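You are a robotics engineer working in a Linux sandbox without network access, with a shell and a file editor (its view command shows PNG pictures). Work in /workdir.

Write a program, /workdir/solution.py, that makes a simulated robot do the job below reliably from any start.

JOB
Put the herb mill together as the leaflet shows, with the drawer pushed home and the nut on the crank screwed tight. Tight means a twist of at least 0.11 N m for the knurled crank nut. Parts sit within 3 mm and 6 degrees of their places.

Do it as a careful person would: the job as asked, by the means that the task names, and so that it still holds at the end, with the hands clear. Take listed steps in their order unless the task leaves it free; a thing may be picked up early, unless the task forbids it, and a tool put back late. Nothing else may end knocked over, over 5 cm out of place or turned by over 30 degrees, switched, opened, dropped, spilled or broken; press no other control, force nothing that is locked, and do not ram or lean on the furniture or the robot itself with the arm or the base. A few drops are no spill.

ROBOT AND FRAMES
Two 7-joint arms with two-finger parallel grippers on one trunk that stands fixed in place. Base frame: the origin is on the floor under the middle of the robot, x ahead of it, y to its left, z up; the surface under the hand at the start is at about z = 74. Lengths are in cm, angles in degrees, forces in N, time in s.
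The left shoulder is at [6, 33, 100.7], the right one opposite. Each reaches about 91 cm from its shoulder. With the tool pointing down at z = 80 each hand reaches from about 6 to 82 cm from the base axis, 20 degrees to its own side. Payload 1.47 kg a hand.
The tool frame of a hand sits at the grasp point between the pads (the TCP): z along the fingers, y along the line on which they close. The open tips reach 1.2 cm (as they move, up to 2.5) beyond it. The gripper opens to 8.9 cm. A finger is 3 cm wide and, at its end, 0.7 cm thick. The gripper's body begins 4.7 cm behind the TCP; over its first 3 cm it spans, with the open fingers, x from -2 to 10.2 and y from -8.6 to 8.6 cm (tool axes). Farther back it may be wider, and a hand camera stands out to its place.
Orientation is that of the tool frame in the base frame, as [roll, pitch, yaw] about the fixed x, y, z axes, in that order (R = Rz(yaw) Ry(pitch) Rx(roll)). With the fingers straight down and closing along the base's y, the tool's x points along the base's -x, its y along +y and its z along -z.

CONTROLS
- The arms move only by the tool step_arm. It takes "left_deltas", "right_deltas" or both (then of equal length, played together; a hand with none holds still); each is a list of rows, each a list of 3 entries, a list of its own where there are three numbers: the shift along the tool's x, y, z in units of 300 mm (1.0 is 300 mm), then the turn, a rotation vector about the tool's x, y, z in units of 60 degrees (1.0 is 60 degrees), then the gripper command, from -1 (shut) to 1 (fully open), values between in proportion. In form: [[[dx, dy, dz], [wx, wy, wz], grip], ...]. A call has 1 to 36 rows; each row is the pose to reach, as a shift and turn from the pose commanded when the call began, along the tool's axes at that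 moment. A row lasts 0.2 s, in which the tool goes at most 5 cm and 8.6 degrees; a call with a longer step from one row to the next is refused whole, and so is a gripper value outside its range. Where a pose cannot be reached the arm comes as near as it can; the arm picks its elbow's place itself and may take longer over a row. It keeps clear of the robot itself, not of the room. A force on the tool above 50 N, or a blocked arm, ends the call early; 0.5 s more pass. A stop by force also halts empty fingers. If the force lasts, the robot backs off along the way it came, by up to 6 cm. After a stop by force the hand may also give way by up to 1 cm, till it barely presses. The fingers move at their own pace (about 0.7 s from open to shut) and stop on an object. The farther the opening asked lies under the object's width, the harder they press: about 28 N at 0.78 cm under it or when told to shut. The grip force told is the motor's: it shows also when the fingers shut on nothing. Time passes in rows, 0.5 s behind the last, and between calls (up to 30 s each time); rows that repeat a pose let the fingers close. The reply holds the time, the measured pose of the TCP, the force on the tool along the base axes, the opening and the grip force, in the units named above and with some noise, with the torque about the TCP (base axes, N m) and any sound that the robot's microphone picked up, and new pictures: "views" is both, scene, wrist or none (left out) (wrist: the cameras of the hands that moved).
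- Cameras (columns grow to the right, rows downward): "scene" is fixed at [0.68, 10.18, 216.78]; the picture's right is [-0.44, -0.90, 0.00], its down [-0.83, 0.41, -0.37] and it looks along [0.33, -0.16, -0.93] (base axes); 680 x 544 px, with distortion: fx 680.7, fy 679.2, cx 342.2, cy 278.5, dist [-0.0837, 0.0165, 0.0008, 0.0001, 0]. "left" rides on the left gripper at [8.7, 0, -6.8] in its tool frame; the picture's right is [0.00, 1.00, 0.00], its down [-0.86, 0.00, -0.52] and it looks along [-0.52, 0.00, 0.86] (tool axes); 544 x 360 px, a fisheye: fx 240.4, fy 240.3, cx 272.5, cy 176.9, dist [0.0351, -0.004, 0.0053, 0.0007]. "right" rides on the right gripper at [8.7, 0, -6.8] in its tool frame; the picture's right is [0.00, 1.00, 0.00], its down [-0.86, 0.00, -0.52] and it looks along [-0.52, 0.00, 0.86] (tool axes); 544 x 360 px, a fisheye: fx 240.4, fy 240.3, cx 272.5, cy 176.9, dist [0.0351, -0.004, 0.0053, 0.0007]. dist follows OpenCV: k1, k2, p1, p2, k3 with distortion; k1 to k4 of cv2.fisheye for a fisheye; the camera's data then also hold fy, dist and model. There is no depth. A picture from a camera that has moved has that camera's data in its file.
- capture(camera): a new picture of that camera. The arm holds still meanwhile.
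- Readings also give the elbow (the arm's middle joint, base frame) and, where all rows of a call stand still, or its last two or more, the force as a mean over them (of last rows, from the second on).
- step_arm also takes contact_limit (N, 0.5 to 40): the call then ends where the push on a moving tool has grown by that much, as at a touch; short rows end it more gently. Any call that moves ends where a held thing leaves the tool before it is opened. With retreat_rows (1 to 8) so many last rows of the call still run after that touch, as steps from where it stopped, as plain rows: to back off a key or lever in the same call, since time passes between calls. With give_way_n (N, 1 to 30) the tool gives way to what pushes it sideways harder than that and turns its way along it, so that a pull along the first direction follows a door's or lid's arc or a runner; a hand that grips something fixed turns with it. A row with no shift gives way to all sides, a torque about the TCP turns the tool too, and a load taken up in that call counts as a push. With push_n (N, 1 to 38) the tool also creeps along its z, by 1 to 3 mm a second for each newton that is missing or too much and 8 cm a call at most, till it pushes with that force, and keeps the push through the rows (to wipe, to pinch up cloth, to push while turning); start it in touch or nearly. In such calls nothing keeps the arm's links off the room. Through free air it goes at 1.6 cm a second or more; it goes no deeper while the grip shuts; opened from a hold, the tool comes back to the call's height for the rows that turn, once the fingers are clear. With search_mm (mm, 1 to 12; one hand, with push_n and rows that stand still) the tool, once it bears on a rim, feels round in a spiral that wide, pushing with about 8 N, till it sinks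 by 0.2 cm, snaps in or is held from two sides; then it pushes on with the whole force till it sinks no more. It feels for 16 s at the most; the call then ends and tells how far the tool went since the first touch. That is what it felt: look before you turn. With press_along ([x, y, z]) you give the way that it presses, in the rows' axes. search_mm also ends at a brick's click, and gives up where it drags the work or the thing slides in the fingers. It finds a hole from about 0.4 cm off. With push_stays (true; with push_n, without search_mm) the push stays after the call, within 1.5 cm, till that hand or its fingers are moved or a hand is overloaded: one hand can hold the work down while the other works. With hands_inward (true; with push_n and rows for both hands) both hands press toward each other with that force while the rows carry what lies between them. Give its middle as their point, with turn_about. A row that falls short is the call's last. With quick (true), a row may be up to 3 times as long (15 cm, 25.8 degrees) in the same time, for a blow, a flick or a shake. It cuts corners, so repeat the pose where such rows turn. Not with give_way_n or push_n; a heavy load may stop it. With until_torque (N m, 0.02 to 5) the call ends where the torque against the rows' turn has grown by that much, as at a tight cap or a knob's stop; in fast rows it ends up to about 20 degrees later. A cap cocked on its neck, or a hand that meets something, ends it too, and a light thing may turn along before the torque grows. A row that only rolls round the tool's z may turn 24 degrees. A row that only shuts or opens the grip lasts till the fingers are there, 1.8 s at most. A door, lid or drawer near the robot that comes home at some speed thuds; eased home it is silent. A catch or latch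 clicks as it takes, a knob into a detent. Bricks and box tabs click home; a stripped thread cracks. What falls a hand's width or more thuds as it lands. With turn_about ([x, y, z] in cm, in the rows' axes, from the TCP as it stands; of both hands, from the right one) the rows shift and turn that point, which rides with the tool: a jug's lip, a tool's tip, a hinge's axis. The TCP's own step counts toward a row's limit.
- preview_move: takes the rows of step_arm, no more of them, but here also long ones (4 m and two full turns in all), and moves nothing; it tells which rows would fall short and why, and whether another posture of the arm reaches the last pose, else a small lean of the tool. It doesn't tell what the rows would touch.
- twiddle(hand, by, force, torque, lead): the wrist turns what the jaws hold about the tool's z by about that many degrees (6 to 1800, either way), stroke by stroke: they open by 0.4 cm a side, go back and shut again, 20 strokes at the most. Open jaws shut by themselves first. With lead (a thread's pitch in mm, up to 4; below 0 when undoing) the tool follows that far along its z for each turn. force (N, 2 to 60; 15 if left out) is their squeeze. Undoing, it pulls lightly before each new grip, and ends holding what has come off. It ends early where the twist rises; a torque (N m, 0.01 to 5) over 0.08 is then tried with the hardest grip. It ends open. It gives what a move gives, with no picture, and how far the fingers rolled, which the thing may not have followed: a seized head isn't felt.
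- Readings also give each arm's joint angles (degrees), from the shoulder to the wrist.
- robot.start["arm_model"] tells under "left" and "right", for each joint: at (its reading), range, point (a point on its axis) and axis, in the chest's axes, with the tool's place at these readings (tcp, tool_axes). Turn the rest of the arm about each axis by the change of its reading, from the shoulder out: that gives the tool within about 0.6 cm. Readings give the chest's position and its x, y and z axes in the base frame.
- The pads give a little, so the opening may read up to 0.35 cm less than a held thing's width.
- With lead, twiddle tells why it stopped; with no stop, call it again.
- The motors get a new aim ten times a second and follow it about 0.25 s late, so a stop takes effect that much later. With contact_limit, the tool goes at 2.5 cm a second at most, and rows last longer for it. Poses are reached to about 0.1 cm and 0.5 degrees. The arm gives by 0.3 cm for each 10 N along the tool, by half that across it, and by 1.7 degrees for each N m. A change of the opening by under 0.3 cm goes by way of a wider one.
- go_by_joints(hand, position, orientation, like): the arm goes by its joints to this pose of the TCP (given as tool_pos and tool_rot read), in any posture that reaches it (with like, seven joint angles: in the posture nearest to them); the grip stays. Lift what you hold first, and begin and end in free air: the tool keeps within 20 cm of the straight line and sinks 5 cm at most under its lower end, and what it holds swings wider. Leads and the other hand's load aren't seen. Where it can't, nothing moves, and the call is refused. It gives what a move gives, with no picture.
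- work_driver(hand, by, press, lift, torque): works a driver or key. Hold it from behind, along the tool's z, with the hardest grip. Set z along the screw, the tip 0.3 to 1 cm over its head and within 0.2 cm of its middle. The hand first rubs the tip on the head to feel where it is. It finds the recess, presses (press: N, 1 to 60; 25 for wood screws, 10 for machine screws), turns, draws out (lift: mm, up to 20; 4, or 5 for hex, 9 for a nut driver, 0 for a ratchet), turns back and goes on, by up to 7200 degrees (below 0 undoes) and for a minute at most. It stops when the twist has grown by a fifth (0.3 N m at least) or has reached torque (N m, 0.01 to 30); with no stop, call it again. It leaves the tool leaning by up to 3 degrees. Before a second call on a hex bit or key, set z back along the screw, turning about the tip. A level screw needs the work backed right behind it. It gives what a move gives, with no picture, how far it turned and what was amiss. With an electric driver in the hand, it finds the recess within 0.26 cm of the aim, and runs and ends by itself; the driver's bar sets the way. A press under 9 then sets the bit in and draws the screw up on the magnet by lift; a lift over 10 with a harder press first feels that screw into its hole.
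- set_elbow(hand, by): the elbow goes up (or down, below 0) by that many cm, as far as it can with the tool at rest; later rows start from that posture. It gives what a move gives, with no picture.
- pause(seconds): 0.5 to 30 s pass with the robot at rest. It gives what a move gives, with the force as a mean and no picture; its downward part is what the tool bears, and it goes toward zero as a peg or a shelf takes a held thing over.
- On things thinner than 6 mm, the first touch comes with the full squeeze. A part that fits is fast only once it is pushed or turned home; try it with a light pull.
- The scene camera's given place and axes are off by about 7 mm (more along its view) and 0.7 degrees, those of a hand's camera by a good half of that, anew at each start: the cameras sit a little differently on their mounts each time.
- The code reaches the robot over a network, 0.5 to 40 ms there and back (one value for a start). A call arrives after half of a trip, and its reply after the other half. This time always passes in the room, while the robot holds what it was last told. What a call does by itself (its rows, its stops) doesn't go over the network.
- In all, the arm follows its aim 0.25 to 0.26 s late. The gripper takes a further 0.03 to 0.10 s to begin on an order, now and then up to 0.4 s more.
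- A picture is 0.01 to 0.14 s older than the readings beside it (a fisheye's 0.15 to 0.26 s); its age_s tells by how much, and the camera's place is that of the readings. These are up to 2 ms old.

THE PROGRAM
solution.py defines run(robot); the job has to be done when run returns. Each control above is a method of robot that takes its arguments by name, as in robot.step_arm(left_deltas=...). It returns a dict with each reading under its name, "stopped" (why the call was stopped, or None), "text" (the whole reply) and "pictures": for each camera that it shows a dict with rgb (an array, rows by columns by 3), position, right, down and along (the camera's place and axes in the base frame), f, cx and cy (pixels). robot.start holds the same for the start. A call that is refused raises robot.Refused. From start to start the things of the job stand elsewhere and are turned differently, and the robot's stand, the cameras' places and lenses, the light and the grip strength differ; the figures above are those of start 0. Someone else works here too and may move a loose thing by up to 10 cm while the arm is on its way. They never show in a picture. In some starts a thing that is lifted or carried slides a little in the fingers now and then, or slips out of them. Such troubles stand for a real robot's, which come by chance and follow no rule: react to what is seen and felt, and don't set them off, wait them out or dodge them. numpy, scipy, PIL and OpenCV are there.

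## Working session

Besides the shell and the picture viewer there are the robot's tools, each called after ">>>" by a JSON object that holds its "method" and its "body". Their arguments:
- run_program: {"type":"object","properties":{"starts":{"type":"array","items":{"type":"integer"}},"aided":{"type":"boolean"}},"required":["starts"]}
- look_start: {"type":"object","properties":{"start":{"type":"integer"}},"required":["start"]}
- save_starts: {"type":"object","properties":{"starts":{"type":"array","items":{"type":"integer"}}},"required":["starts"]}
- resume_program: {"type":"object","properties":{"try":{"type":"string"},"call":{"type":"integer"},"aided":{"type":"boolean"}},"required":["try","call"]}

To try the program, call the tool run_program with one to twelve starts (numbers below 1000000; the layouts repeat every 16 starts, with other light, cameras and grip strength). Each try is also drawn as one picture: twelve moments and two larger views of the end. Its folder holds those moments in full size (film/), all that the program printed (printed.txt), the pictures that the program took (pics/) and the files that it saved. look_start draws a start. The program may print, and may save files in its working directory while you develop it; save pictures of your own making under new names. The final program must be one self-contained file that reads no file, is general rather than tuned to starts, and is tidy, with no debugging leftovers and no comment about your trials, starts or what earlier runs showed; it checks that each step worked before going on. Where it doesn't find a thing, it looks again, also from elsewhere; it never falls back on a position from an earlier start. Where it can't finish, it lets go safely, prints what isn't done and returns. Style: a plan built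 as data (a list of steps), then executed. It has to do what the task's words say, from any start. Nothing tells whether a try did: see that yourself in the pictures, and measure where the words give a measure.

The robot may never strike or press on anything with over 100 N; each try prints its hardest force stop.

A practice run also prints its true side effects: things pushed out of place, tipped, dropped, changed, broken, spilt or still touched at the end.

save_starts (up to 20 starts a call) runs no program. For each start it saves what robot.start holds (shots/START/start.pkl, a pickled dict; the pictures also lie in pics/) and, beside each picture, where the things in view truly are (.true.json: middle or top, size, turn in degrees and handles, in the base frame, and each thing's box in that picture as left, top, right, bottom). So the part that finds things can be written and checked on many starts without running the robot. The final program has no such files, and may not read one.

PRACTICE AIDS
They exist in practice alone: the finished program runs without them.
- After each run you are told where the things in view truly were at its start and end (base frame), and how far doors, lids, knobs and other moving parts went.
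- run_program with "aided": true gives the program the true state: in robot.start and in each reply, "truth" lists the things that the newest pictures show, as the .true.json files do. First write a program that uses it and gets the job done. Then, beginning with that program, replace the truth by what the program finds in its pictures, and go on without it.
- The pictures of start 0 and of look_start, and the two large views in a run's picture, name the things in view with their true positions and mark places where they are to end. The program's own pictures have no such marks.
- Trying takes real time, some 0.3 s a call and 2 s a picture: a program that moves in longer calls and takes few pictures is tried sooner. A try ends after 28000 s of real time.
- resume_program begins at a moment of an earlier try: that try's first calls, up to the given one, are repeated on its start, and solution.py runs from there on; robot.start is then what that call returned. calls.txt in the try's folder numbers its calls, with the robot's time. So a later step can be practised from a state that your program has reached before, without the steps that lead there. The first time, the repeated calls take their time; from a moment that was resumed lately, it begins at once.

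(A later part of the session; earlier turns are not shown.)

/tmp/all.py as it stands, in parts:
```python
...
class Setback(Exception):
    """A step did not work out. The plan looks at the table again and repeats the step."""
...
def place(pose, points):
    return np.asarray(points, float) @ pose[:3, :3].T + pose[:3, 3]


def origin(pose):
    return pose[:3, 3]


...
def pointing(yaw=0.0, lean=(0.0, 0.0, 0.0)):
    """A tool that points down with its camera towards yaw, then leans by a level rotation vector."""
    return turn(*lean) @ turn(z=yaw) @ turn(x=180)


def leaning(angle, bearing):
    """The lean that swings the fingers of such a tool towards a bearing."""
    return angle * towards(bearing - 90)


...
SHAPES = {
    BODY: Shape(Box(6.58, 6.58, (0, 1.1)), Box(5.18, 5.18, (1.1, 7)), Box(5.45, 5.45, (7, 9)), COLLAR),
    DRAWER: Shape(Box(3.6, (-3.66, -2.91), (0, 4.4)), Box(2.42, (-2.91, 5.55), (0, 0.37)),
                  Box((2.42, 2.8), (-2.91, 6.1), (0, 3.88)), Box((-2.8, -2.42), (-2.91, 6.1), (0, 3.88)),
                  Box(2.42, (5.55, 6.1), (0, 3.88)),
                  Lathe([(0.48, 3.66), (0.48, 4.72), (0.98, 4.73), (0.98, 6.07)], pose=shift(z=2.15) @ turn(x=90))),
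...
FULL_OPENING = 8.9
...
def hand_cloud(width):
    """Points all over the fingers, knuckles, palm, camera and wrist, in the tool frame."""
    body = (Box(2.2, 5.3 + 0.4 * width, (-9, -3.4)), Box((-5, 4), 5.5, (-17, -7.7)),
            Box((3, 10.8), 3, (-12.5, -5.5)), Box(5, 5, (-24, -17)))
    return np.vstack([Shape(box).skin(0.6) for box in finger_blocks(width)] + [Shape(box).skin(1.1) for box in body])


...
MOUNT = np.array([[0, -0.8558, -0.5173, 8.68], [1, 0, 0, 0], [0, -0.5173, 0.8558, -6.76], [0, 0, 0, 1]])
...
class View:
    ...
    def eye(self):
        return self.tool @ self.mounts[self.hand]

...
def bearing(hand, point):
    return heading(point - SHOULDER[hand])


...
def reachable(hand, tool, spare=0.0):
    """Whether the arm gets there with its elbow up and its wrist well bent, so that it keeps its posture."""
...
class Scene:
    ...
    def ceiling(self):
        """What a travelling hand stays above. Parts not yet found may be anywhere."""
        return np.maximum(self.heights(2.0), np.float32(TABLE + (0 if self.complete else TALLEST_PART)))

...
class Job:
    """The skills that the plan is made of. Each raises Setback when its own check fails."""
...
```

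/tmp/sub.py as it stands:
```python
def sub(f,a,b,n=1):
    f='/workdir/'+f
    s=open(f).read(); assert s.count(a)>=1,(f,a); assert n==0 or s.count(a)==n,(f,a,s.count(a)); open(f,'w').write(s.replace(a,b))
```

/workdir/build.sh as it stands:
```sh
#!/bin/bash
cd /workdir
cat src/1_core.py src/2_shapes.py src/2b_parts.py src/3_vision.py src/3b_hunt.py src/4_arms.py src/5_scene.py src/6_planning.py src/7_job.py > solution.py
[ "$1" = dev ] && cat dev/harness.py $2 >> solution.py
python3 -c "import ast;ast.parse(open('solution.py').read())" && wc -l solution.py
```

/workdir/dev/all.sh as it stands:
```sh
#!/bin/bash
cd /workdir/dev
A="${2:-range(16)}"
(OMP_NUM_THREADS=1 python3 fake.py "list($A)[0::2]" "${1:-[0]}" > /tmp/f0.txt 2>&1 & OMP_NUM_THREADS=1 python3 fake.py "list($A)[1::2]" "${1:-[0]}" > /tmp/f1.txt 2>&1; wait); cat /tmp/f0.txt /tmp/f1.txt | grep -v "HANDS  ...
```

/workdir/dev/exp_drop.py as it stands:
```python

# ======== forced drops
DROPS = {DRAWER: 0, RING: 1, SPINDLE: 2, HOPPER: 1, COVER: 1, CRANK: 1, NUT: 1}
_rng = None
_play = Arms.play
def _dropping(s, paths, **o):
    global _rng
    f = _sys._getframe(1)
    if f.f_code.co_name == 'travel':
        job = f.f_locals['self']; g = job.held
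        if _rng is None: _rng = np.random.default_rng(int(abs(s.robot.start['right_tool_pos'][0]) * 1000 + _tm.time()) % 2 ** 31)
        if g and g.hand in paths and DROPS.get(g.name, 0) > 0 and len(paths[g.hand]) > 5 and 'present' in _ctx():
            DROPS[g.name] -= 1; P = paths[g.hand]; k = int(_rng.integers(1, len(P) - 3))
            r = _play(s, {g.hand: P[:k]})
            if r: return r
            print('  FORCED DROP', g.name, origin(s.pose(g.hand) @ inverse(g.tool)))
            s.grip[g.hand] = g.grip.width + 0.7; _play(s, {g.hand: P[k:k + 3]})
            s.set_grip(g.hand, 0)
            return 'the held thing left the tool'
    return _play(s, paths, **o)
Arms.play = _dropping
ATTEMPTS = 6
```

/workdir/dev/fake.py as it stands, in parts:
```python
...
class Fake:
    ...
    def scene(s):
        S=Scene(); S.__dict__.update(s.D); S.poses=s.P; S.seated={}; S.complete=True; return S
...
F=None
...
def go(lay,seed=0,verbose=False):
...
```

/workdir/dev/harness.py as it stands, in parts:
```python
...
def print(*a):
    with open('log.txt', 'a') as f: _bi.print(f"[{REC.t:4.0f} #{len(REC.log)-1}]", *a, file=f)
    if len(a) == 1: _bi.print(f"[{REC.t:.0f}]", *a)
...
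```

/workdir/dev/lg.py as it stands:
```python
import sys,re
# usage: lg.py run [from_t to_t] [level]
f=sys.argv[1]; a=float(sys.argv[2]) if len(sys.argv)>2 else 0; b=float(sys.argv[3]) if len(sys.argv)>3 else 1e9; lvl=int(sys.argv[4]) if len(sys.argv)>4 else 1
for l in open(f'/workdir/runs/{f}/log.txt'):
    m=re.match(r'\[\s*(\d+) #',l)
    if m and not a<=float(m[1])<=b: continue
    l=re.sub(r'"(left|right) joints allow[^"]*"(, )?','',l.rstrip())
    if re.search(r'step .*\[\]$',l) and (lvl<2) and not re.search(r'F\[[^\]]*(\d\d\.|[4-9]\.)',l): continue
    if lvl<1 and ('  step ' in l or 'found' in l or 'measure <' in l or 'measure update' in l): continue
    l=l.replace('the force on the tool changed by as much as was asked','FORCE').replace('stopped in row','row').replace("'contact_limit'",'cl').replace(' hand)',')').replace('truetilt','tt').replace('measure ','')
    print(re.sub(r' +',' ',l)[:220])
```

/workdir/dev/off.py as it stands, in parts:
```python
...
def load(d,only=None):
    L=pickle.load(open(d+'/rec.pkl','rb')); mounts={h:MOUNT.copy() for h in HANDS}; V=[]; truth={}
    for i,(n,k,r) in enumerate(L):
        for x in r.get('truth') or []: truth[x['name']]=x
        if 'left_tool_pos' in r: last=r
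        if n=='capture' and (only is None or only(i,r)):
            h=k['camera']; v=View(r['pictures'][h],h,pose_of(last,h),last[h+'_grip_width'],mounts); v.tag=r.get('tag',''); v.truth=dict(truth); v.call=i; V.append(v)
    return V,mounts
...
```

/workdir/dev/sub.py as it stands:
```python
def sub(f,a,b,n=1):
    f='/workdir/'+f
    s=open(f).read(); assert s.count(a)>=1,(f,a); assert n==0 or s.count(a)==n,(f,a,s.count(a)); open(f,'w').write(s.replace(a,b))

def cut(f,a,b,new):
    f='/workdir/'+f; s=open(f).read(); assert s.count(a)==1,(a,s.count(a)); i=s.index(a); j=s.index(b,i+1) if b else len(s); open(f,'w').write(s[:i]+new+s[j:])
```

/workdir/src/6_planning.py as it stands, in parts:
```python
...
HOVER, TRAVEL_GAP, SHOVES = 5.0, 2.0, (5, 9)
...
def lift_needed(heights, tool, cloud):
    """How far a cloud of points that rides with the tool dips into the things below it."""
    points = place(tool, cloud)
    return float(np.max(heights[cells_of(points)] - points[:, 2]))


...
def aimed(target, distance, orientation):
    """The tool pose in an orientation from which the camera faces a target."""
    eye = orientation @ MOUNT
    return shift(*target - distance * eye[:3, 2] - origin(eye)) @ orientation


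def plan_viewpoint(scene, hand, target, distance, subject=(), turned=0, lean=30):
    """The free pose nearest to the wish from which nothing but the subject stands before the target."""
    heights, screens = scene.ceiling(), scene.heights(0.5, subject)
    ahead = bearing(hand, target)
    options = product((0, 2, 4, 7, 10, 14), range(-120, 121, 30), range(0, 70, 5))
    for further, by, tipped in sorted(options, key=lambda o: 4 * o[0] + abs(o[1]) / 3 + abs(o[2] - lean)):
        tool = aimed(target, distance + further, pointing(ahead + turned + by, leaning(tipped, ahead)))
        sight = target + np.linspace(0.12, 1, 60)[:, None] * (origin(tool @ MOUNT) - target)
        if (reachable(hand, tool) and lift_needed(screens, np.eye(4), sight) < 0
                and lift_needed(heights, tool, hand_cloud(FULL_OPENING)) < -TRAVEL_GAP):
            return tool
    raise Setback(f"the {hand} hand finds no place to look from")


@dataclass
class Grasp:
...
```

```bash
cd /workdir/dev && DROP=0.35 FAST=1 python3 - <<'E' 2>&1 | tail -20
from fake import *
import fake, off
off.ATTEMPTS=5
_e=Job.examine
def ex(s,name,p):
    r=_e(s,name,p); sys.stdout.write(f'examine {name} {p} {r} {place(fake.F.P[name],SHAPES[name].middle)} {list(s.scene.poses)} {s.scene.fallen}\n'); return r
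Job.examine=ex
go(3,0,1)
E
```

```text
examine spindle [54.64 -4.34 75.  ] False [52.64 -6.34 75.  ] ['body', 'hopper', 'cover', 'crank', 'nut'] {'spindle': array([51.54, -6.67, 88.75])}
GO right [ 27.   9. -43.  99.   6.  75. -17.] [-12.   6.  -0.  99.   0.  75. -12.]
examine spindle [54.64 -4.34 75.  ] False [52.64 -6.34 75.  ] ['body', 'hopper', 'cover', 'crank', 'nut'] {'spindle': array([51.54, -6.67, 88.75])}
[553] > set the spindle through the ring: not found: spindle
GO left [ 31.   9. -47.  99.   7.  75. -17.] [-12.   6.  -0.  99.   0.  75. -12.]
examine spindle [54.64 -4.34 75.  ] False [52.64 -6.34 75.  ] ['body', 'hopper', 'cover', 'crank', 'nut'] {'spindle': array([51.54, -6.67, 88.75])}
GO right [ 42.  12. -60.  99.  11.  76. -20.] [-12.   6.  -0.  99.   0.  75. -12.]
examine spindle [54.64 -4.34 75.  ] False [52.64 -6.34 75.  ] ['body', 'hopper', 'cover', 'crank', 'nut'] {'spindle': array([51.54, -6.67, 88.75])}
[667] > set the spindle through the ring: not found: spindle
[667] > Not done: set the spindle through the ring; put the hopper on; put the cover on; put the crank on the square; start the nut on its thread; screw the nut tight; turn the crank to the side; check the finished mill
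L3 s0 t=672 calls=167 pics=113 cpu=47 err=40.61 crank=-178 site=(58,-1) sep=99 hop~R draL rinL spiL spi~L90 spiR70 spiL70
      elbow y 39 recover/survey/track_down/examine/look_around/look/bring/park/travel | side 13 survey/park/travel | qmax [ 81.  58.  64. 161.  66.  82. 139.] gos 9
       dropped spindle at [78.  9. 76.] tilt 96
       > set the spindle through the ring: the spindle slipped out of the fingers
       settled spindle from tilt 96 to 96
       dropped spindle at [ 48. -12.  76.] tilt 96
       dropped spindle at [48. -2. 76.] tilt 96
       > set the spindle through the ring: the spindle slipped out of the fingers
       > set the spindle through the ring: not found: spindle
       > Not done: set the spindle through the ring; put the hopper on; put the cover on; put the crank on the square; start the nut on its thread; screw the nut tight; turn the crank to the side; check the finished mill
```

```bash
cd /workdir/dev && python3 - <<'E'
from sub import *
f='src/6_planning.py'
cut(f,'    """The free pose nearest to the wish','@dataclass','''    """The free pose nearest to the wish from which, if at all, nothing but the subject stands before the target."""
    heights, screens = scene.ceiling(), scene.heights(0.5, subject)
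    ahead, tools = bearing(hand, target), []
    options = product((0, 2, 4, 7, 10, 14), range(-120, 121, 30), range(0, 70, 5))
    for further, by, tipped in sorted(options, key=lambda o: 4 * o[0] + abs(o[1]) / 3 + abs(o[2] - lean)):
        tool = aimed(target, distance + further, pointing(ahead + turned + by, leaning(tipped, ahead)))
        if reachable(hand, tool) and lift_needed(heights, tool, hand_cloud(FULL_OPENING)) < -TRAVEL_GAP:
            sight = target + np.linspace(0.12, 1, 60)[:, None] * (origin(tool @ MOUNT) - target)
            if lift_needed(screens, np.eye(4), sight) < 0:
                return tool
            tools.append(tool)
    if not tools:
        raise Setback(f"the {hand} hand finds no place to look from")
    return tools[0]


''')
E
time DROP=0.35 FAST=1 ./all.sh '[0]' '[3,2]'; cd ..; ./build.sh dev dev/exp_drop.py
```

```text
L3 s0 t=914 calls=300 pics=104 cpu=60 err=0.07 crank=4 site=(58,-1) sep=99 hop~R draL rinL spiL spi~L90 spiR70 spiL70 spi~L110 spiL70 hopL covR cra~L8 craR nutR
       dropped spindle at [78.  9. 76.] tilt 96
       settled spindle from tilt 96 to 96
       dropped spindle at [ 48. -12.  76.] tilt 96
       dropped spindle at [48. -2. 76.] tilt 96
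       settled spindle from tilt 96 to 96
L2 s0 t=926 calls=321 pics=108 cpu=62 err=0.07 crank=4 site=(52,4) sep=99 cra~L pushL9 dra~L draR dra~L draL rinL spiL spi~L90 spiR70 hopR hop~L70 hopL covR craL nutR
       dropped drawer at [40.  6. 74.] tilt 0
       dropped spindle at [63. 13. 76.] tilt 96
       settled spindle from tilt 96 to 96
       dropped hopper at [71. 14. 77.] tilt 90
2235 solution.py
real	1m3.410s
user	1m59.566s
sys	0m1.431s
```

>>> {"method": "run_program", "body": {"starts": [0,3,9,12], "aided": true}}

```text
start 0: the program ran to its end; ended at 2585 s after 873 calls; force stops 0; side effects: none; picture: runs/019_start0/film.png
truly, at the start (base frame, cm): herb mill body middle [58.1, -1.8, 78.8], turned 71.0 degrees; powder drawer middle [62.0, 29.5, 77.0], turned -90.0 degrees; ring burr middle [36.7, 8.2, 75.1], turned -85.0 degrees; burr spindle middle [66.6, 14.0, 81.4], turned -90.0 degrees; brass hopper middle [57.2, -15.6, 76.8], turned -14.0 degrees; hopper cover middle [45.7, -18.0, 75.2], turned 97.0 degrees; mill crank middle [40.4, -39.0, 75.9], turned 28.0 degrees; knurled crank nut middle [57.2, -32.8, 75.7], turned 138.0 degrees; burr board middle [62.1, 22.0, 75.5], turned -90.0 degrees; crank board middle [61.1, -35.2, 74.5], turned -87.0 degrees
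truly, at the end (base frame, cm): herb mill body middle [50.1, 0.2, 78.8], turned 69.0 degrees; powder drawer middle [52.2, -0.6, 78.4], turned 69.0 degrees; ring burr middle [50.2, 0.2, 84.1], turned -111.0 degrees; burr spindle middle [66.5, 13.8, 81.4], turned -103.0 degrees; brass hopper middle [57.2, -15.6, 76.8], turned -14.0 degrees; hopper cover middle [45.7, -18.0, 75.2], turned 97.0 degrees; mill crank middle [40.4, -39.0, 75.9], turned 28.0 degrees; knurled crank nut middle [57.2, -32.8, 75.7], turned 138.0 degrees; crank board middle [61.1, -35.2, 74.5], turned -87.0 degrees; burr board middle [62.1, 21.8, 75.5], turned -91.0 degrees; mill leaflet middle [88.4, -24.8, 87.3], turned -84.0 degrees
[167] slide the drawer into the body: the body does not match what the cameras see
[346] seat the ring burr in the notches: the ring burr slipped out of the fingers
[466] set the spindle through the ring: the spindle slipped out of the fingers
[914] set the spindle through the ring: not found: spindle
[1300] set the spindle through the ring: not found: spindle
[1693] set the spindle through the ring: not found: spindle
[2125] set the spindle through the ring: not found: spindle
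[2573] set the spindle through the ring: not found: spindle
[2573] Not done: set the spindle through the ring; put the hopper on; put the cover on; put the crank on the square; start the nut on its thread; screw the nut tight; turn the crank to the side; check the finished mill

start 3: the program ran to its end; ended at 2062 s after 956 calls; force stops 0; side effects: mill crank was dropped, not set down; mill nut was dropped, not set down; mill spindle was dropped, not set down; picture: runs/019_start3/film.png
truly, at the start (base frame, cm): herb mill body middle [58.5, -1.3, 78.8], turned -86.0 degrees; powder drawer middle [67.6, 30.7, 77.0], turned -72.0 degrees; ring burr middle [44.2, 8.5, 75.1], turned -7.0 degrees; burr spindle middle [67.8, 19.7, 81.4], turned -102.0 degrees; brass hopper middle [45.6, -3.6, 76.8], turned 35.0 degrees; hopper cover middle [53.4, -38.9, 76.0], turned -113.0 degrees; mill crank middle [72.7, 3.1, 75.9], turned 97.0 degrees; knurled crank nut middle [51.1, -14.1, 74.9], turned -33.0 degrees; crank board middle [59.4, -32.6, 74.5], turned -96.0 degrees; burr board middle [65.1, 28.5, 75.5], turned -102.0 degrees
truly, at the end (base frame, cm): herb mill body middle [58.5, -1.3, 78.8], turned -86.0 degrees; powder drawer middle [56.2, -1.6, 78.4], turned -86.0 degrees; ring burr middle [58.5, -1.3, 84.1], turned 94.0 degrees; brass hopper middle [58.5, -1.4, 87.0], turned 86.0 degrees; hopper cover middle [58.5, -1.3, 90.4], turned -115.0 degrees; mill crank middle [59.0, -5.0, 93.6], turned -82.0 degrees; knurled crank nut middle [58.5, -1.3, 93.6], turned -97.0 degrees; crank board middle [59.4, -32.6, 74.5], turned -96.0 degrees; burr board middle [64.7, 24.8, 75.5], turned -108.0 degrees; mill leaflet middle [87.4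, -24.8, 87.3], turned -87.0 degrees
[196] seat the ring burr in the notches: the ring burr slipped out of the fingers
[371] set the spindle through the ring: the spindle slipped out of the fingers
[480] set the spindle through the ring: the spindle slipped out of the fingers
[586] set the spindle through the ring: the spindle slipped out of the fingers
[686] set the spindle through the ring: the spindle slipped out of the fingers
[832] set the spindle through the ring: the spindle does not go in
[933] put the hopper on: the hopper slipped out of the fingers
[1136] put the cover on: the cover slipped out of the fingers
[1312] put the crank on the square: the crank slipped out of the fingers
[1421] put the crank on the square: the crank is not in its seat
[1762] start the nut on its thread: the nut slipped out of the fingers
[2062] The herb mill is put together.

start 9: the program ran to its end; ended at 1819 s after 834 calls; force stops 0; side effects: none; picture: runs/019_start9/film.png
truly, at the start (base frame, cm): herb mill body middle [65.8, -7.1, 78.8], turned -58.0 degrees; powder drawer middle [57.7, 32.3, 77.0], turned -152.0 degrees; ring burr middle [47.6, -6.1, 75.1], turned 21.0 degrees; burr spindle middle [64.5, 17.7, 81.4], turned -75.0 degrees; brass hopper middle [46.1, -52.1, 76.8], turned -20.0 degrees; hopper cover middle [67.0, -39.0, 76.0], turned -98.0 degrees; mill crank middle [61.2, -24.1, 76.7], turned 140.0 degrees; knurled crank nut middle [43.0, -26.8, 74.9], turned 20.0 degrees; crank board middle [62.2, -32.5, 74.5], turned -90.0 degrees; burr board middle [58.1, 24.3, 75.5], turned -75.0 degrees
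truly, at the end (base frame, cm): herb mill body middle [58.8, -2.7, 78.8], turned -60.0 degrees; powder drawer middle [56.8, -3.8, 78.4], turned -60.0 degrees; ring burr middle [58.9, -2.7, 84.1], turned 120.0 degrees; brass hopper middle [58.8, -2.7, 87.0], turned 29.0 degrees; hopper cover middle [58.8, -2.7, 90.4], turned -124.0 degrees; mill crank middle [60.9, -5.7, 93.6], turned -56.0 degrees; knurled crank nut middle [58.8, -2.7, 93.6], turned 177.0 degrees; crank board middle [62.3, -32.6, 74.5], turned -90.0 degrees; burr board middle [58.1, 24.3, 75.5], turned -75.0 degrees; mill leaflet middle [89.1, -27.9, 87.3], turned -84.0 degrees
[208] slide the drawer into the body: the drawer slipped out of the fingers
[370] seat the ring burr in the notches: the ring burr slipped out of the fingers
[495] set the spindle through the ring: the spindle slipped out of the fingers
[643] set the spindle through the ring: the spindle slipped out of the fingers
[793] put the hopper on: the hopper slipped out of the fingers
[897] put the cover on: the cover slipped out of the fingers
[1054] put the crank on the square: the crank slipped out of the fingers
[1135] put the crank on the square: the crank slipped out of the fingers
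[1346] start the nut on its thread: the nut slipped out of the fingers
[1449] start the nut on its thread: the nut slipped out of the fingers
[1820] The herb mill is put together.

start 12: the program ran to its end; ended at 1534 s after 750 calls; force stops 0; side effects: mill crank was dropped, not set down; mill hopper was dropped, not set down; mill cover was dropped, not set down; picture: runs/019_start12/film.png
truly, at the start (base frame, cm): herb mill body middle [45.0, -0.4, 78.8], turned -58.0 degrees; powder drawer middle [61.0, 34.2, 77.0], turned -155.0 degrees; ring burr middle [75.3, 12.8, 75.1], turned 1.0 degrees; burr spindle middle [63.3, 18.3, 81.4], turned -90.0 degrees; brass hopper middle [41.2, -16.1, 76.8], turned -106.0 degrees; hopper cover middle [66.8, -50.8, 75.2], turned -153.0 degrees; mill crank middle [64.9, -19.9, 76.7], turned 167.0 degrees; knurled crank nut middle [74.1, -40.4, 75.7], turned -44.0 degrees; burr board middle [58.8, 26.4, 75.5], turned -90.0 degrees; crank board middle [66.0, -31.2, 74.5], turned -93.0 degrees
truly, at the end (base frame, cm): herb mill body middle [45.0, -0.4, 78.8], turned -58.0 degrees; powder drawer middle [43.0, -1.6, 78.4], turned -58.0 degrees; ring burr middle [45.0, -0.5, 84.1], turned -58.0 degrees; brass hopper middle [45.0, -0.5, 87.0], turned -68.0 degrees; hopper cover middle [45.0, -0.5, 90.4], turned 175.0 degrees; mill crank middle [47.2, -3.4, 93.6], turned -54.0 degrees; knurled crank nut middle [45.0, -0.4, 93.6], turned -116.0 degrees; crank board middle [66.0, -31.2, 74.5], turned -93.0 degrees; burr board middle [58.8, 26.4, 75.5], turned -90.0 degrees
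[223] seat the ring burr in the notches: the ring burr slipped out of the fingers
[386] set the spindle through the ring: the spindle slipped out of the fingers
[532] set the spindle through the ring: the spindle slipped out of the fingers
[712] put the hopper on: the hopper slipped out of the fingers round the spindle
[823] put the cover on: the cover slipped out of the fingers
[959] put the crank on the square: the crank slipped out of the fingers
[1119] put the crank on the square: the crank does not go in
[1244] start the nut on its thread: the nut slipped out of the fingers
[1534] The herb mill is put together.
```

```bash
cd /workdir/dev && cat > lq.sh <<'E'
#!/bin/bash
# lq.sh run t0 t1 [level]
python3 /workdir/dev/lg.py $1 $2 $3 ${4:-1} | grep -v " found \|STEP survey\|STEP recover\|go_b \|genexpr\|set_e" | sed 's/\] *[0-9#]* *\] /] /; s/ err \[/ e[/; s/ goal \[[^]]*\] \[[^]]*\]//' | cut -c1-${W:-150}
E
chmod +x lq.sh; ./lq.sh 019_start0 120 170; echo; ./lq.sh 019_start3 368 900 0 | grep -v "check_in_hand\|present body"
```

```text
[ 127 #37] step slide_drawer_in/make_room/draw_body {} r [55.46 -3.13 84.89] F[22.0, -7.3, 9.0] w6.01 []
[ 128 #38] step slide_drawer_in/make_room/draw_body {} r [56.22 -2.65 84.07] F[3.6, -1.4, 4.5] w6.11 []
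[ 129 #39] step slide_drawer_in/make_room/draw_body {} r [56.2 -2.79 83.93] F[4.8, -2.9, 5.8] w6.04 []
[ 167 #55] study_body body 0.28 [48.85 0.72 74. ] yaw 68.6 tilt 0.0 moved [ 0.85 0.72 -0. ] e[-1.25 0.52 -0. -0.41] tt 0
[ 167 #55] slide the drawer into the body: the body does not match what the cameras see

[ 368 #159] FORCED DROP spindle [66.84 17.67 79.02]
[ 371 #162] set the spindle through the ring: the spindle slipped out of the fingers
[ 388 #175] SUSPECTS spindle [[66.0, 15.0, 76.0], [37.0, 12.0, 76.0], [77.0, 16.0, 76.0] [63.81 10.4 89.29] [66.5, 15.9, 81.4]
[ 429 #182] HUNT 3v r10 score 0.25 spindle 0.69 [66.49 15.89 81.48] tilt 0 e[-0.01 -0.01 -0. 37.31] tt 0
[ 429 #182] HUNT 3v r10 score 0.11 spindle 0.45 [66.37 15.54 81.48] tilt 0 e[-0.13 -0.36 -0. 1.97] tt 0
[ 448 #188] HUNT 6v r5 score 0.23 spindle 0.71 [66.47 15.88 81.48] tilt 0 e[ -0.03 -0.02 0. -20.03] tt 0
[ 448 #188] HUNT 6v r5 score 0.06 spindle 0.44 [66.34 15.58 81.48] tilt 0 e[-0.16 -0.32 -0. 2.79] tt 0
[ 448 #188] STEP mount spindle real 805
[ 475 #199] PICK spindle True left lean 0 twist -7 w 1.18 e[ 0.02 -0.04 -0.07 -20. ] tt 0
[ 477 #200] FORCED DROP spindle [61.43 5.13 85.67]
[ 480 #203] set the spindle through the ring: the spindle slipped out of the fingers
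[ 498 #216] SUSPECTS spindle [[62.0, 16.0, 76.0], [37.0, 13.0, 76.0], [75.0, -20.0, 76.0] [58.51 -1.3 93.61] [61.2, 17.8, 75.8]
[ 542 #224] HUNT 3v r10 score 0.22 spindle 0.61 [61.19 17.86 75.78] tilt 97 [[61.2, 17.8, 75.8], 96]
[ 542 #224] HUNT 3v r10 score 0.20 spindle 0.53 [61.23 17.91 76.08] tilt 92 [[61.2, 17.8, 75.8], 96]
[ 542 #224] STEP mount spindle real 970
[ 564 #230] HUNT 3v r10 score 0.23 spindle 0.60 [61.21 17.84 75.82] tilt 96 [[61.2, 17.8, 75.8], 96]
[ 564 #230] HUNT 3v r10 score 0.12 spindle 0.31 [61.68 18.79 76.95] tilt 109 [[61.2, 17.8, 75.8], 96]
[ 583 #239] PICK spindle True left lean 70 twist -76 w 1.19 e[ 0.03 -6.42 2.78 40.57] tt 96
[ 586 #241] set the spindle through the ring: the spindle slipped out of the fingers
[ 603 #254] SUSPECTS spindle [[62.0, 16.0, 76.0], [37.0, 12.0, 76.0], [57.0, 4.0, 76.0] [60.56 12.95 86.91] [61.1, 18.4, 75.8]
[ 644 #262] HUNT 3v r10 score 0.29 spindle 0.63 [61.07 18.48 75.86] tilt 96 [[61.1, 18.4, 75.8], 96]
[ 644 #262] HUNT 3v r10 score 0.15 spindle 0.49 [61.11 18.62 76.5 ] tilt 104 [[61.1, 18.4, 75.8], 96]
[ 644 #262] STEP mount spindle real 1164
[ 665 #268] HUNT 3v r10 score 0.21 spindle 0.59 [61.07 18.51 75.89] tilt 96 [[61.1, 18.4, 75.8], 96]
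[ 665 #268] HUNT 3v r10 score 0.14 spindle 0.30 [61.75 18.76 77.48] tilt 74 [[61.1, 18.4, 75.8], 96]
[ 683 #277] PICK spindle True left lean 70 twist -79 w 1.14 e[ 0.03 -6.26 3.13 -37.87] tt 96
[ 686 #279] set the spindle through the ring: the spindle slipped out of the fingers
[ 703 #292] SUSPECTS spindle [[62.0, 16.0, 76.0], [37.0, 12.0, 76.0], [75.0, -20.0, 76.0] [61.28 15.6 78.17] [61.2, 18.7, 75.8]
[ 743 #300] HUNT 3v r10 score 0.25 spindle 0.59 [61.19 18.68 75.98] tilt 97 [[61.2, 18.7, 75.8], 96]
[ 743 #300] HUNT 3v r10 score 0.17 spindle 0.48 [61.22 18.7 76.6 ] tilt 103 [[61.2, 18.7, 75.8], 96]
[ 743 #300] STEP mount spindle real 1341
[ 763 #306] HUNT 3v r10 score 0.24 spindle 0.59 [61.19 18.72 75.87] tilt 96 [[61.2, 18.7, 75.8], 96]
[ 763 #306] HUNT 3v r10 score 0.14 spindle 0.35 [61.47 19.41 78.19] tilt 120 [[61.2, 18.7, 75.8], 96]
[ 781 #315] PICK spindle True left lean 70 twist -79 w 1.16 e[-0.13 -6.37 3.05 26.02] tt 96
[ 832 #372] set the spindle through the ring: the spindle does not go in
[ 832 #372] PUT spindle [67.79 19.74 75. ] 0
[ 841 #379] INSERTED spindle [-0.06 0.01 -0.02]
[ 862 #394] STEP mount spindle real 1569
```

```bash
cd /workdir/dev && W=190 ./lq.sh 019_start3 340 372 2; echo; W=190 ./lq.sh 019_start3 570 590 2;  echo; W=190 ./lq.sh 019_start3 775 800 2 | head -16; echo; W=190 ./lq.sh 019_start0 105 128 2; python3 - <<'E'
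import pickle
L=pickle.load(open('/workdir/runs/019_start3/rec.pkl','rb')); last=None
for i,(n,k,r) in enumerate(L):
    for x in r.get('truth') or []:
        if x['name']=='burr board' and (x['centre'],x['yaw'])!=last: last=(x['centre'],x['yaw']); print(i,round(r.get('time',0)),last,r.get('tag'))
E
```

```text
[ 341 #143] check_in_hand ring burr 0.67 [58.57 -1.31 85.57] yaw 94.2 tilt 0.5 moved [-0.03 0.1 0.03] e[-0.03 -0.01 0.17 -0.81] tt 0
[ 341 #143] check_in_hand ring burr 0.54 [58.64 -1.48 85.09] yaw 94.0 tilt 3.5 moved [ 0.03 -0.06 0.05] e[ 0.04 -0.18 -0.31 -1.01] tt 0
[ 341 #143] present body 0.68 [58.51 -1.32 74. ] yaw -85.7 tilt 0.0 moved [-0.01 0.07 0. ] e[ 0.01 -0.02 0. 0.3 ] tt 0
[ 344 #145] step mount/insert {cl: 3} r [58.5 -1.38 86.33] F[0.2, -0.2, -1.4] w4.6 ['row 6 (right): FORCE']
[ 344 #145] INSERTED ring burr [-0.02 0.03 0.09]
[ 347 #148] check_seat ring burr 0.85 [58.47 -1.34 82.98] yaw 93.3 tilt 0.6 moved [-0.02 0.01 -0.02] e[ 0.07 -0.04 -0.02 -1.67] tt 0
[ 347 #148] STEP mount spindle real 615
[ 356 #151] update spindle 0.72 [67.77 19.72 75. ] yaw 77.4 tilt 0.0 moved [-0.02 -0.02 -0. ] e[-0.03 0.02 0. -0.57] tt 0
[ 362 #153] update spindle 0.76 [67.78 19.72 75. ] yaw 78.3 tilt 0.0 moved [ 0.01 0. -0. ] e[-0.02 0.02 0. 0.28] tt 0
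[ 364 #155] step mount/fetch/pick {cl: 5} l [67.92 19.74 86. ] F[0.0, 0.6, 0.3] w3.58 []
[ 367 #158] PICK spindle True left lean 0 twist -0 w 1.21 e[ 0.01 0.08 -0.01 -0.2 ] tt 0
[ 368 #159] FORCED DROP spindle [66.84 17.67 79.02]
[ 371 #162] set the spindle through the ring: the spindle slipped out of the fingers

[ 576 #232] update spindle 0.62 [61.22 11.43 76.52] yaw 127.5 tilt 96.2 moved [-0.02 0.03 0.02] e[ 0.02 -6.37 2.82 43.52] tt 96
[ 579 #234] step mount/fetch/pick {cl: 5} l [61.11 18.99 77.99] F[0.3, 0.9, -1.1] w2.97 []
[ 583 #239] PICK spindle True left lean 70 twist -76 w 1.19 e[ 0.03 -6.42 2.78 40.57] tt 96
[ 585 #240] step mount/present {} l [59.97 13.28 89.19] F[-0.4, -2.3, 0.0] w0.0 ['row 7 (left): the held thing left the tool']
[ 586 #241] set the spindle through the ring: the spindle slipped out of the fingers

[ 777 #310] step mount/fetch/pick {cl: 5} l [61.26 21.34 77.87] F[0.6, 0.8, 0.0] w3.59 []
[ 781 #315] PICK spindle True left lean 70 twist -79 w 1.16 e[-0.13 -6.37 3.05 26.02] tt 96
[ 787 #317] check_in_hand spindle 0.58 [58.73 -1.06 85.05] yaw 139.4 tilt 1.5 moved [ 0.2 0.3 -0.07] e[ 0.33 0.44 0.05 -3.6 ] tt 3
[ 787 #317] check_in_hand spindle 0.42 [58.51 -1.46 84.63] yaw 139.2 tilt 1.0 moved [-0.02 -0.1 0.01] e[ 0.11 0.04 -0.37 -3.78] tt 3
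[ 787 #317] present body 0.61 [58.65 -1.12 74. ] yaw -86.2 tilt 0.0 moved [ 0.14 0.2 -0. ] e[ 0.15 0.18 -0. -0.24] tt 0
[ 791 #322] step mount/insert {cl: 3} l [59.45 0.69 91.97] F[0.9, 0.2, -0.2] w1.16 ['row 4 (left): FORCE']
[ 796 #328] step mount/insert {cl: 3} l [59.49 0.84 91.96] F[0.3, -0.3, -0.3] w1.16 ['row 4 (left): FORCE']

[ 123 #36] step make_room/draw_body/descend {cl: 4} r [65.2 -4.12 83.66] F[0.3, 0.2, 0.3] w6.01 []
[ 127 #37] step slide_drawer_in/make_room/draw_body {} r [55.46 -3.13 84.89] F[22.0, -7.3, 9.0] w6.01 []
[ 128 #38] step slide_drawer_in/make_room/draw_body {} r [56.22 -2.65 84.07] F[3.6, -1.4, 4.5] w6.11 []
0 0 ([65.1, 28.5, 75.5], -102.0) None
159 368 ([65.0, 27.7, 75.5], -104.0) mount/present
160 369 ([64.7, 24.8, 75.5], -108.0) mount/present
```

```bash
cd /workdir/dev && W=170 ./lq.sh 019_start3 1395 1520 1 | grep -v "present body" | head -24; echo; W=170 ./lq.sh 019_start12 1030 1180 2 | grep -v "present body" | awk 'NR<14 || NR>30' | head -28; grep -h "PICK spindle" ../runs/019_start{9,12}/log.txt | cut -c1-90; grep -h "INSERTED spindle\|check_in_hand spindle" ../runs/019_start{9,12}/log.txt | cut -c1-170
```

```text
[1395 #635] update crank 0.76 [31.49 7.8 74. ] yaw -179.9 tilt 0.0 moved [0.03 0.02 0. ] e[-0.01 0. 0. 0.09] tt 0
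[1399 #637] update crank 0.84 [31.4 7.74 74. ] yaw 179.8 tilt 0.0 moved [-0.09 -0.06 0. ] e[-0.1 -0.06 0. -0.23] tt 0
[1404 #641] PICK crank True left lean 0 twist 45 w 2.18 e[-0.03 0.02 -0. -0.4 ] tt 0
[1408 #643] check_in_hand crank 0.81 [58.38 -1.32 95.55] yaw -129.7 tilt 3.4 moved [-0.16 -0.23 -0.24] e[-0.19 -0.25 -0.25 0.27] tt 0
[1408 #643] check_in_hand crank 0.69 [58.52 -1.14 95.2 ] yaw -129.6 tilt 8.3 moved [-0.03 -0.05 -0.09] e[-0.06 -0.07 -0.6 0.42] tt 0
[1412 #645] step mount/insert {cl: 3} l [58.64 -1.35 95.17] F[-1.3, -0.1, -2.3] w2.18 ['row 11 (left): FORCE']
[1416 #651] step mount/insert {cl: 3} l [58.58 -1.52 95.13] F[-0.9, 0.5, -0.2] w2.18 ['row 4 (left): FORCE']
[1419 #654] step mount/insert {cl: 3} l [58.49 -1.34 95.11] F[0.0, 0.4, 0.6] w2.18 ['row 4 (left): FORCE']
[1419 #654] INSERTED crank [ 0.09 -0.11 0.44]
[1421 #657] check_seat crank 0.28 [58.54 -1.5 91.92] yaw -127.3 tilt 12.1 moved [ 0.09 -0.06 0.17] e[ 0.09 -0. 0.82 -7.27] tt 9
[1421 #657] put the crank on the square: the crank is not in its seat
[1439 #670] SUSPECTS crank [[66.0, 15.0, 76.0], [57.0, -4.0, 92.0], [75.0, -19.0, 76.0] [55.92 -4.48 93.11] [56.6, -4.7, 93.7]
[1465 #678] HUNT 3v r10 score 0.10 crank 0.15 [63.12 17.27 79.73] tilt 86 [[56.6, -4.7, 93.7], 9]
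[1465 #678] HUNT 3v r10 score 0.09 crank 0.22 [66.2 14.97 79.27] tilt 91 [[56.6, -4.7, 93.7], 9]
[1483 #684] HUNT 6v r5 score 0.03 crank 0.20 [66.07 14.2 79.71] tilt 93 [[56.6, -4.7, 93.7], 9]
[1483 #684] HUNT 6v r5 score 0.03 crank 0.14 [66.71 17.92 78.19] tilt 89 [[56.6, -4.7, 93.7], 9]
[1503 #690] HUNT 6v r5 score 0.05 crank 0.21 [67.29 16.08 79.93] tilt 103 [[56.6, -4.7, 93.7], 9]
[1503 #690] HUNT 6v r5 score 0.05 crank 0.16 [66.98 18.09 78.08] tilt 90 [[56.6, -4.7, 93.7], 9]

[1043 #446] update crank 0.57 [ 46.08 -28.07 75.08] yaw 127.6 tilt 89.6 moved [ 0. -0.09 0.02] e[-1.4 -1.25 1.18 -0.36] tt 90
[1046 #448] step fetch/set_aside/pick {cl: 5} r [ 43.68 -20.5 76.98] F[-0.2, -0.5, -1.1] w4.95 []
[1050 #453] PICK crank False right lean 70 twist 19 w 2.39 e[-1.36 -1.05 1.09 -0.14] tt 90
[1050 #453] PUT crank [ 48.23 -40.37 74. ] 0
[1057 #455] step fetch/set_aside/put_down {cl: 3} r [ 41.01 -38.44 76.86] F[-0.2, -0.9, 0.4] w2.39 ['row 9 (right): FORCE']
[1064 #459] update crank 0.78 [ 48.29 -40.47 74. ] yaw 151.7 tilt 0.0 moved [ 0.06 -0.11 0. ] e[ 0.03 -0.04 0. -0.26] tt 0
[1067 #461] update crank 0.71 [ 48.13 -40.43 74. ] yaw 151.7 tilt 0.0 moved [-0.16 0.05 -0. ] e[-0.13 0.01 -0. -0.31] tt 0
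[1070 #463] step mount/fetch/pick {cl: 5} r [ 47.96 -40.47 76.61] F[-0.3, 0.2, 0.0] w4.64 []
[1073 #466] PICK crank True right lean 0 twist -18 w 2.21 e[-0.11 0.06 -0.04 0.5 ] tt 0
[1077 #468] check_in_hand crank 0.74 [45. -0.76 95.38] yaw -106.7 tilt 2.2 moved [-0.07 -0.32 -0.24] e[-0.09 -0.4 -0.22 0.28] tt 0
[1077 #468] check_in_hand crank 0.61 [45. -0.7 94.83] yaw -106.6 tilt 8.4 moved [-0.07 -0.25 -0.29] e[-0.08 -0.34 -0.77 0.44] tt 0
[1082 #473] step mount/insert {cl: 3} r [45.06 -0.08 96.55] F[-0.4, 0.1, 0.6] w2.21 ['row 5 (right): FORCE']
[1085 #476] step mount/insert {cl: 3} r [45.01 -0.3 96.56] F[-0.1, -0.3, -0.2] w2.21 ['row 3 (right): FORCE']
[1176 #544] check_in_hand crank 0.75 [44.7 -0.32 95.55] yaw 164.3 tilt 2.3 moved [-0.28 0.05 -0.14] e[-0.25 0.1 -0.15 0.28] tt 0
[1176 #544] check_in_hand crank 0.57 [45.1 -0.43 95.36] yaw 164.3 tilt 6.5 moved [ 0.11 -0.07 0.17] e[ 0.14 -0.01 -0.34 0.27] tt 0
[ 490 #197]   PICK spindle True left lean 0 twist -0 w 1.23 goal [58.8  -2.71 81.  ] [22.3
[ 639 #246]   PICK spindle True left lean 0 twist -6 w 1.17 goal [58.8  -2.71 81.  ] [2.6,
[ 758 #288]   PICK spindle True left lean 0 twist -4 w 1.2 goal [58.8  -2.71 81.  ] [10.7,
[ 381 #178]   PICK spindle True left lean 0 twist -1 w 1.2 goal [44.95 -0.45 81.  ] [20.9,
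[ 527 #227]   PICK spindle True left lean 0 twist 5 w 1.2 goal [44.95 -0.45 81.  ] [16.7, 
[ 671 #275]   PICK spindle True left lean 0 twist -4 w 1.19 goal [44.95 -0.45 81.  ] [31.8
[ 761 #290]    measure check_in_hand spindle 0.72 [58.42 -2.69 85.06] yaw 119.4 tilt 0.7 moved [-0.14  0.07 -0.  ] err [-0.18  0.01  0.06 21.44] truetilt 0
[ 761 #290]    measure check_in_hand spindle 0.55 [58.24 -2.6  85.12] yaw 119.3 tilt 5.0 moved [-0.33  0.16  0.56] err [-0.36  0.1   0.12 21.27] truetilt 0
[ 768 #295]   INSERTED spindle [-0.03 -0.05  0.  ]
[ 674 #277]    measure check_in_hand spindle 0.70 [44.94 -0.41 85.15] yaw -13.1 tilt 1.0 moved [-0.07  0.04 -0.03] err [-0.06  0.09  0.05 22.89] truetilt 0
[ 674 #277]    measure check_in_hand spindle 0.55 [44.84 -0.4  85.17] yaw -13.1 tilt 3.0 moved [-0.17  0.05  0.48] err [-0.16  0.1   0.07 22.92] truetilt 0
[ 681 #282]   INSERTED spindle [-0.   -0.04  0.11]
```

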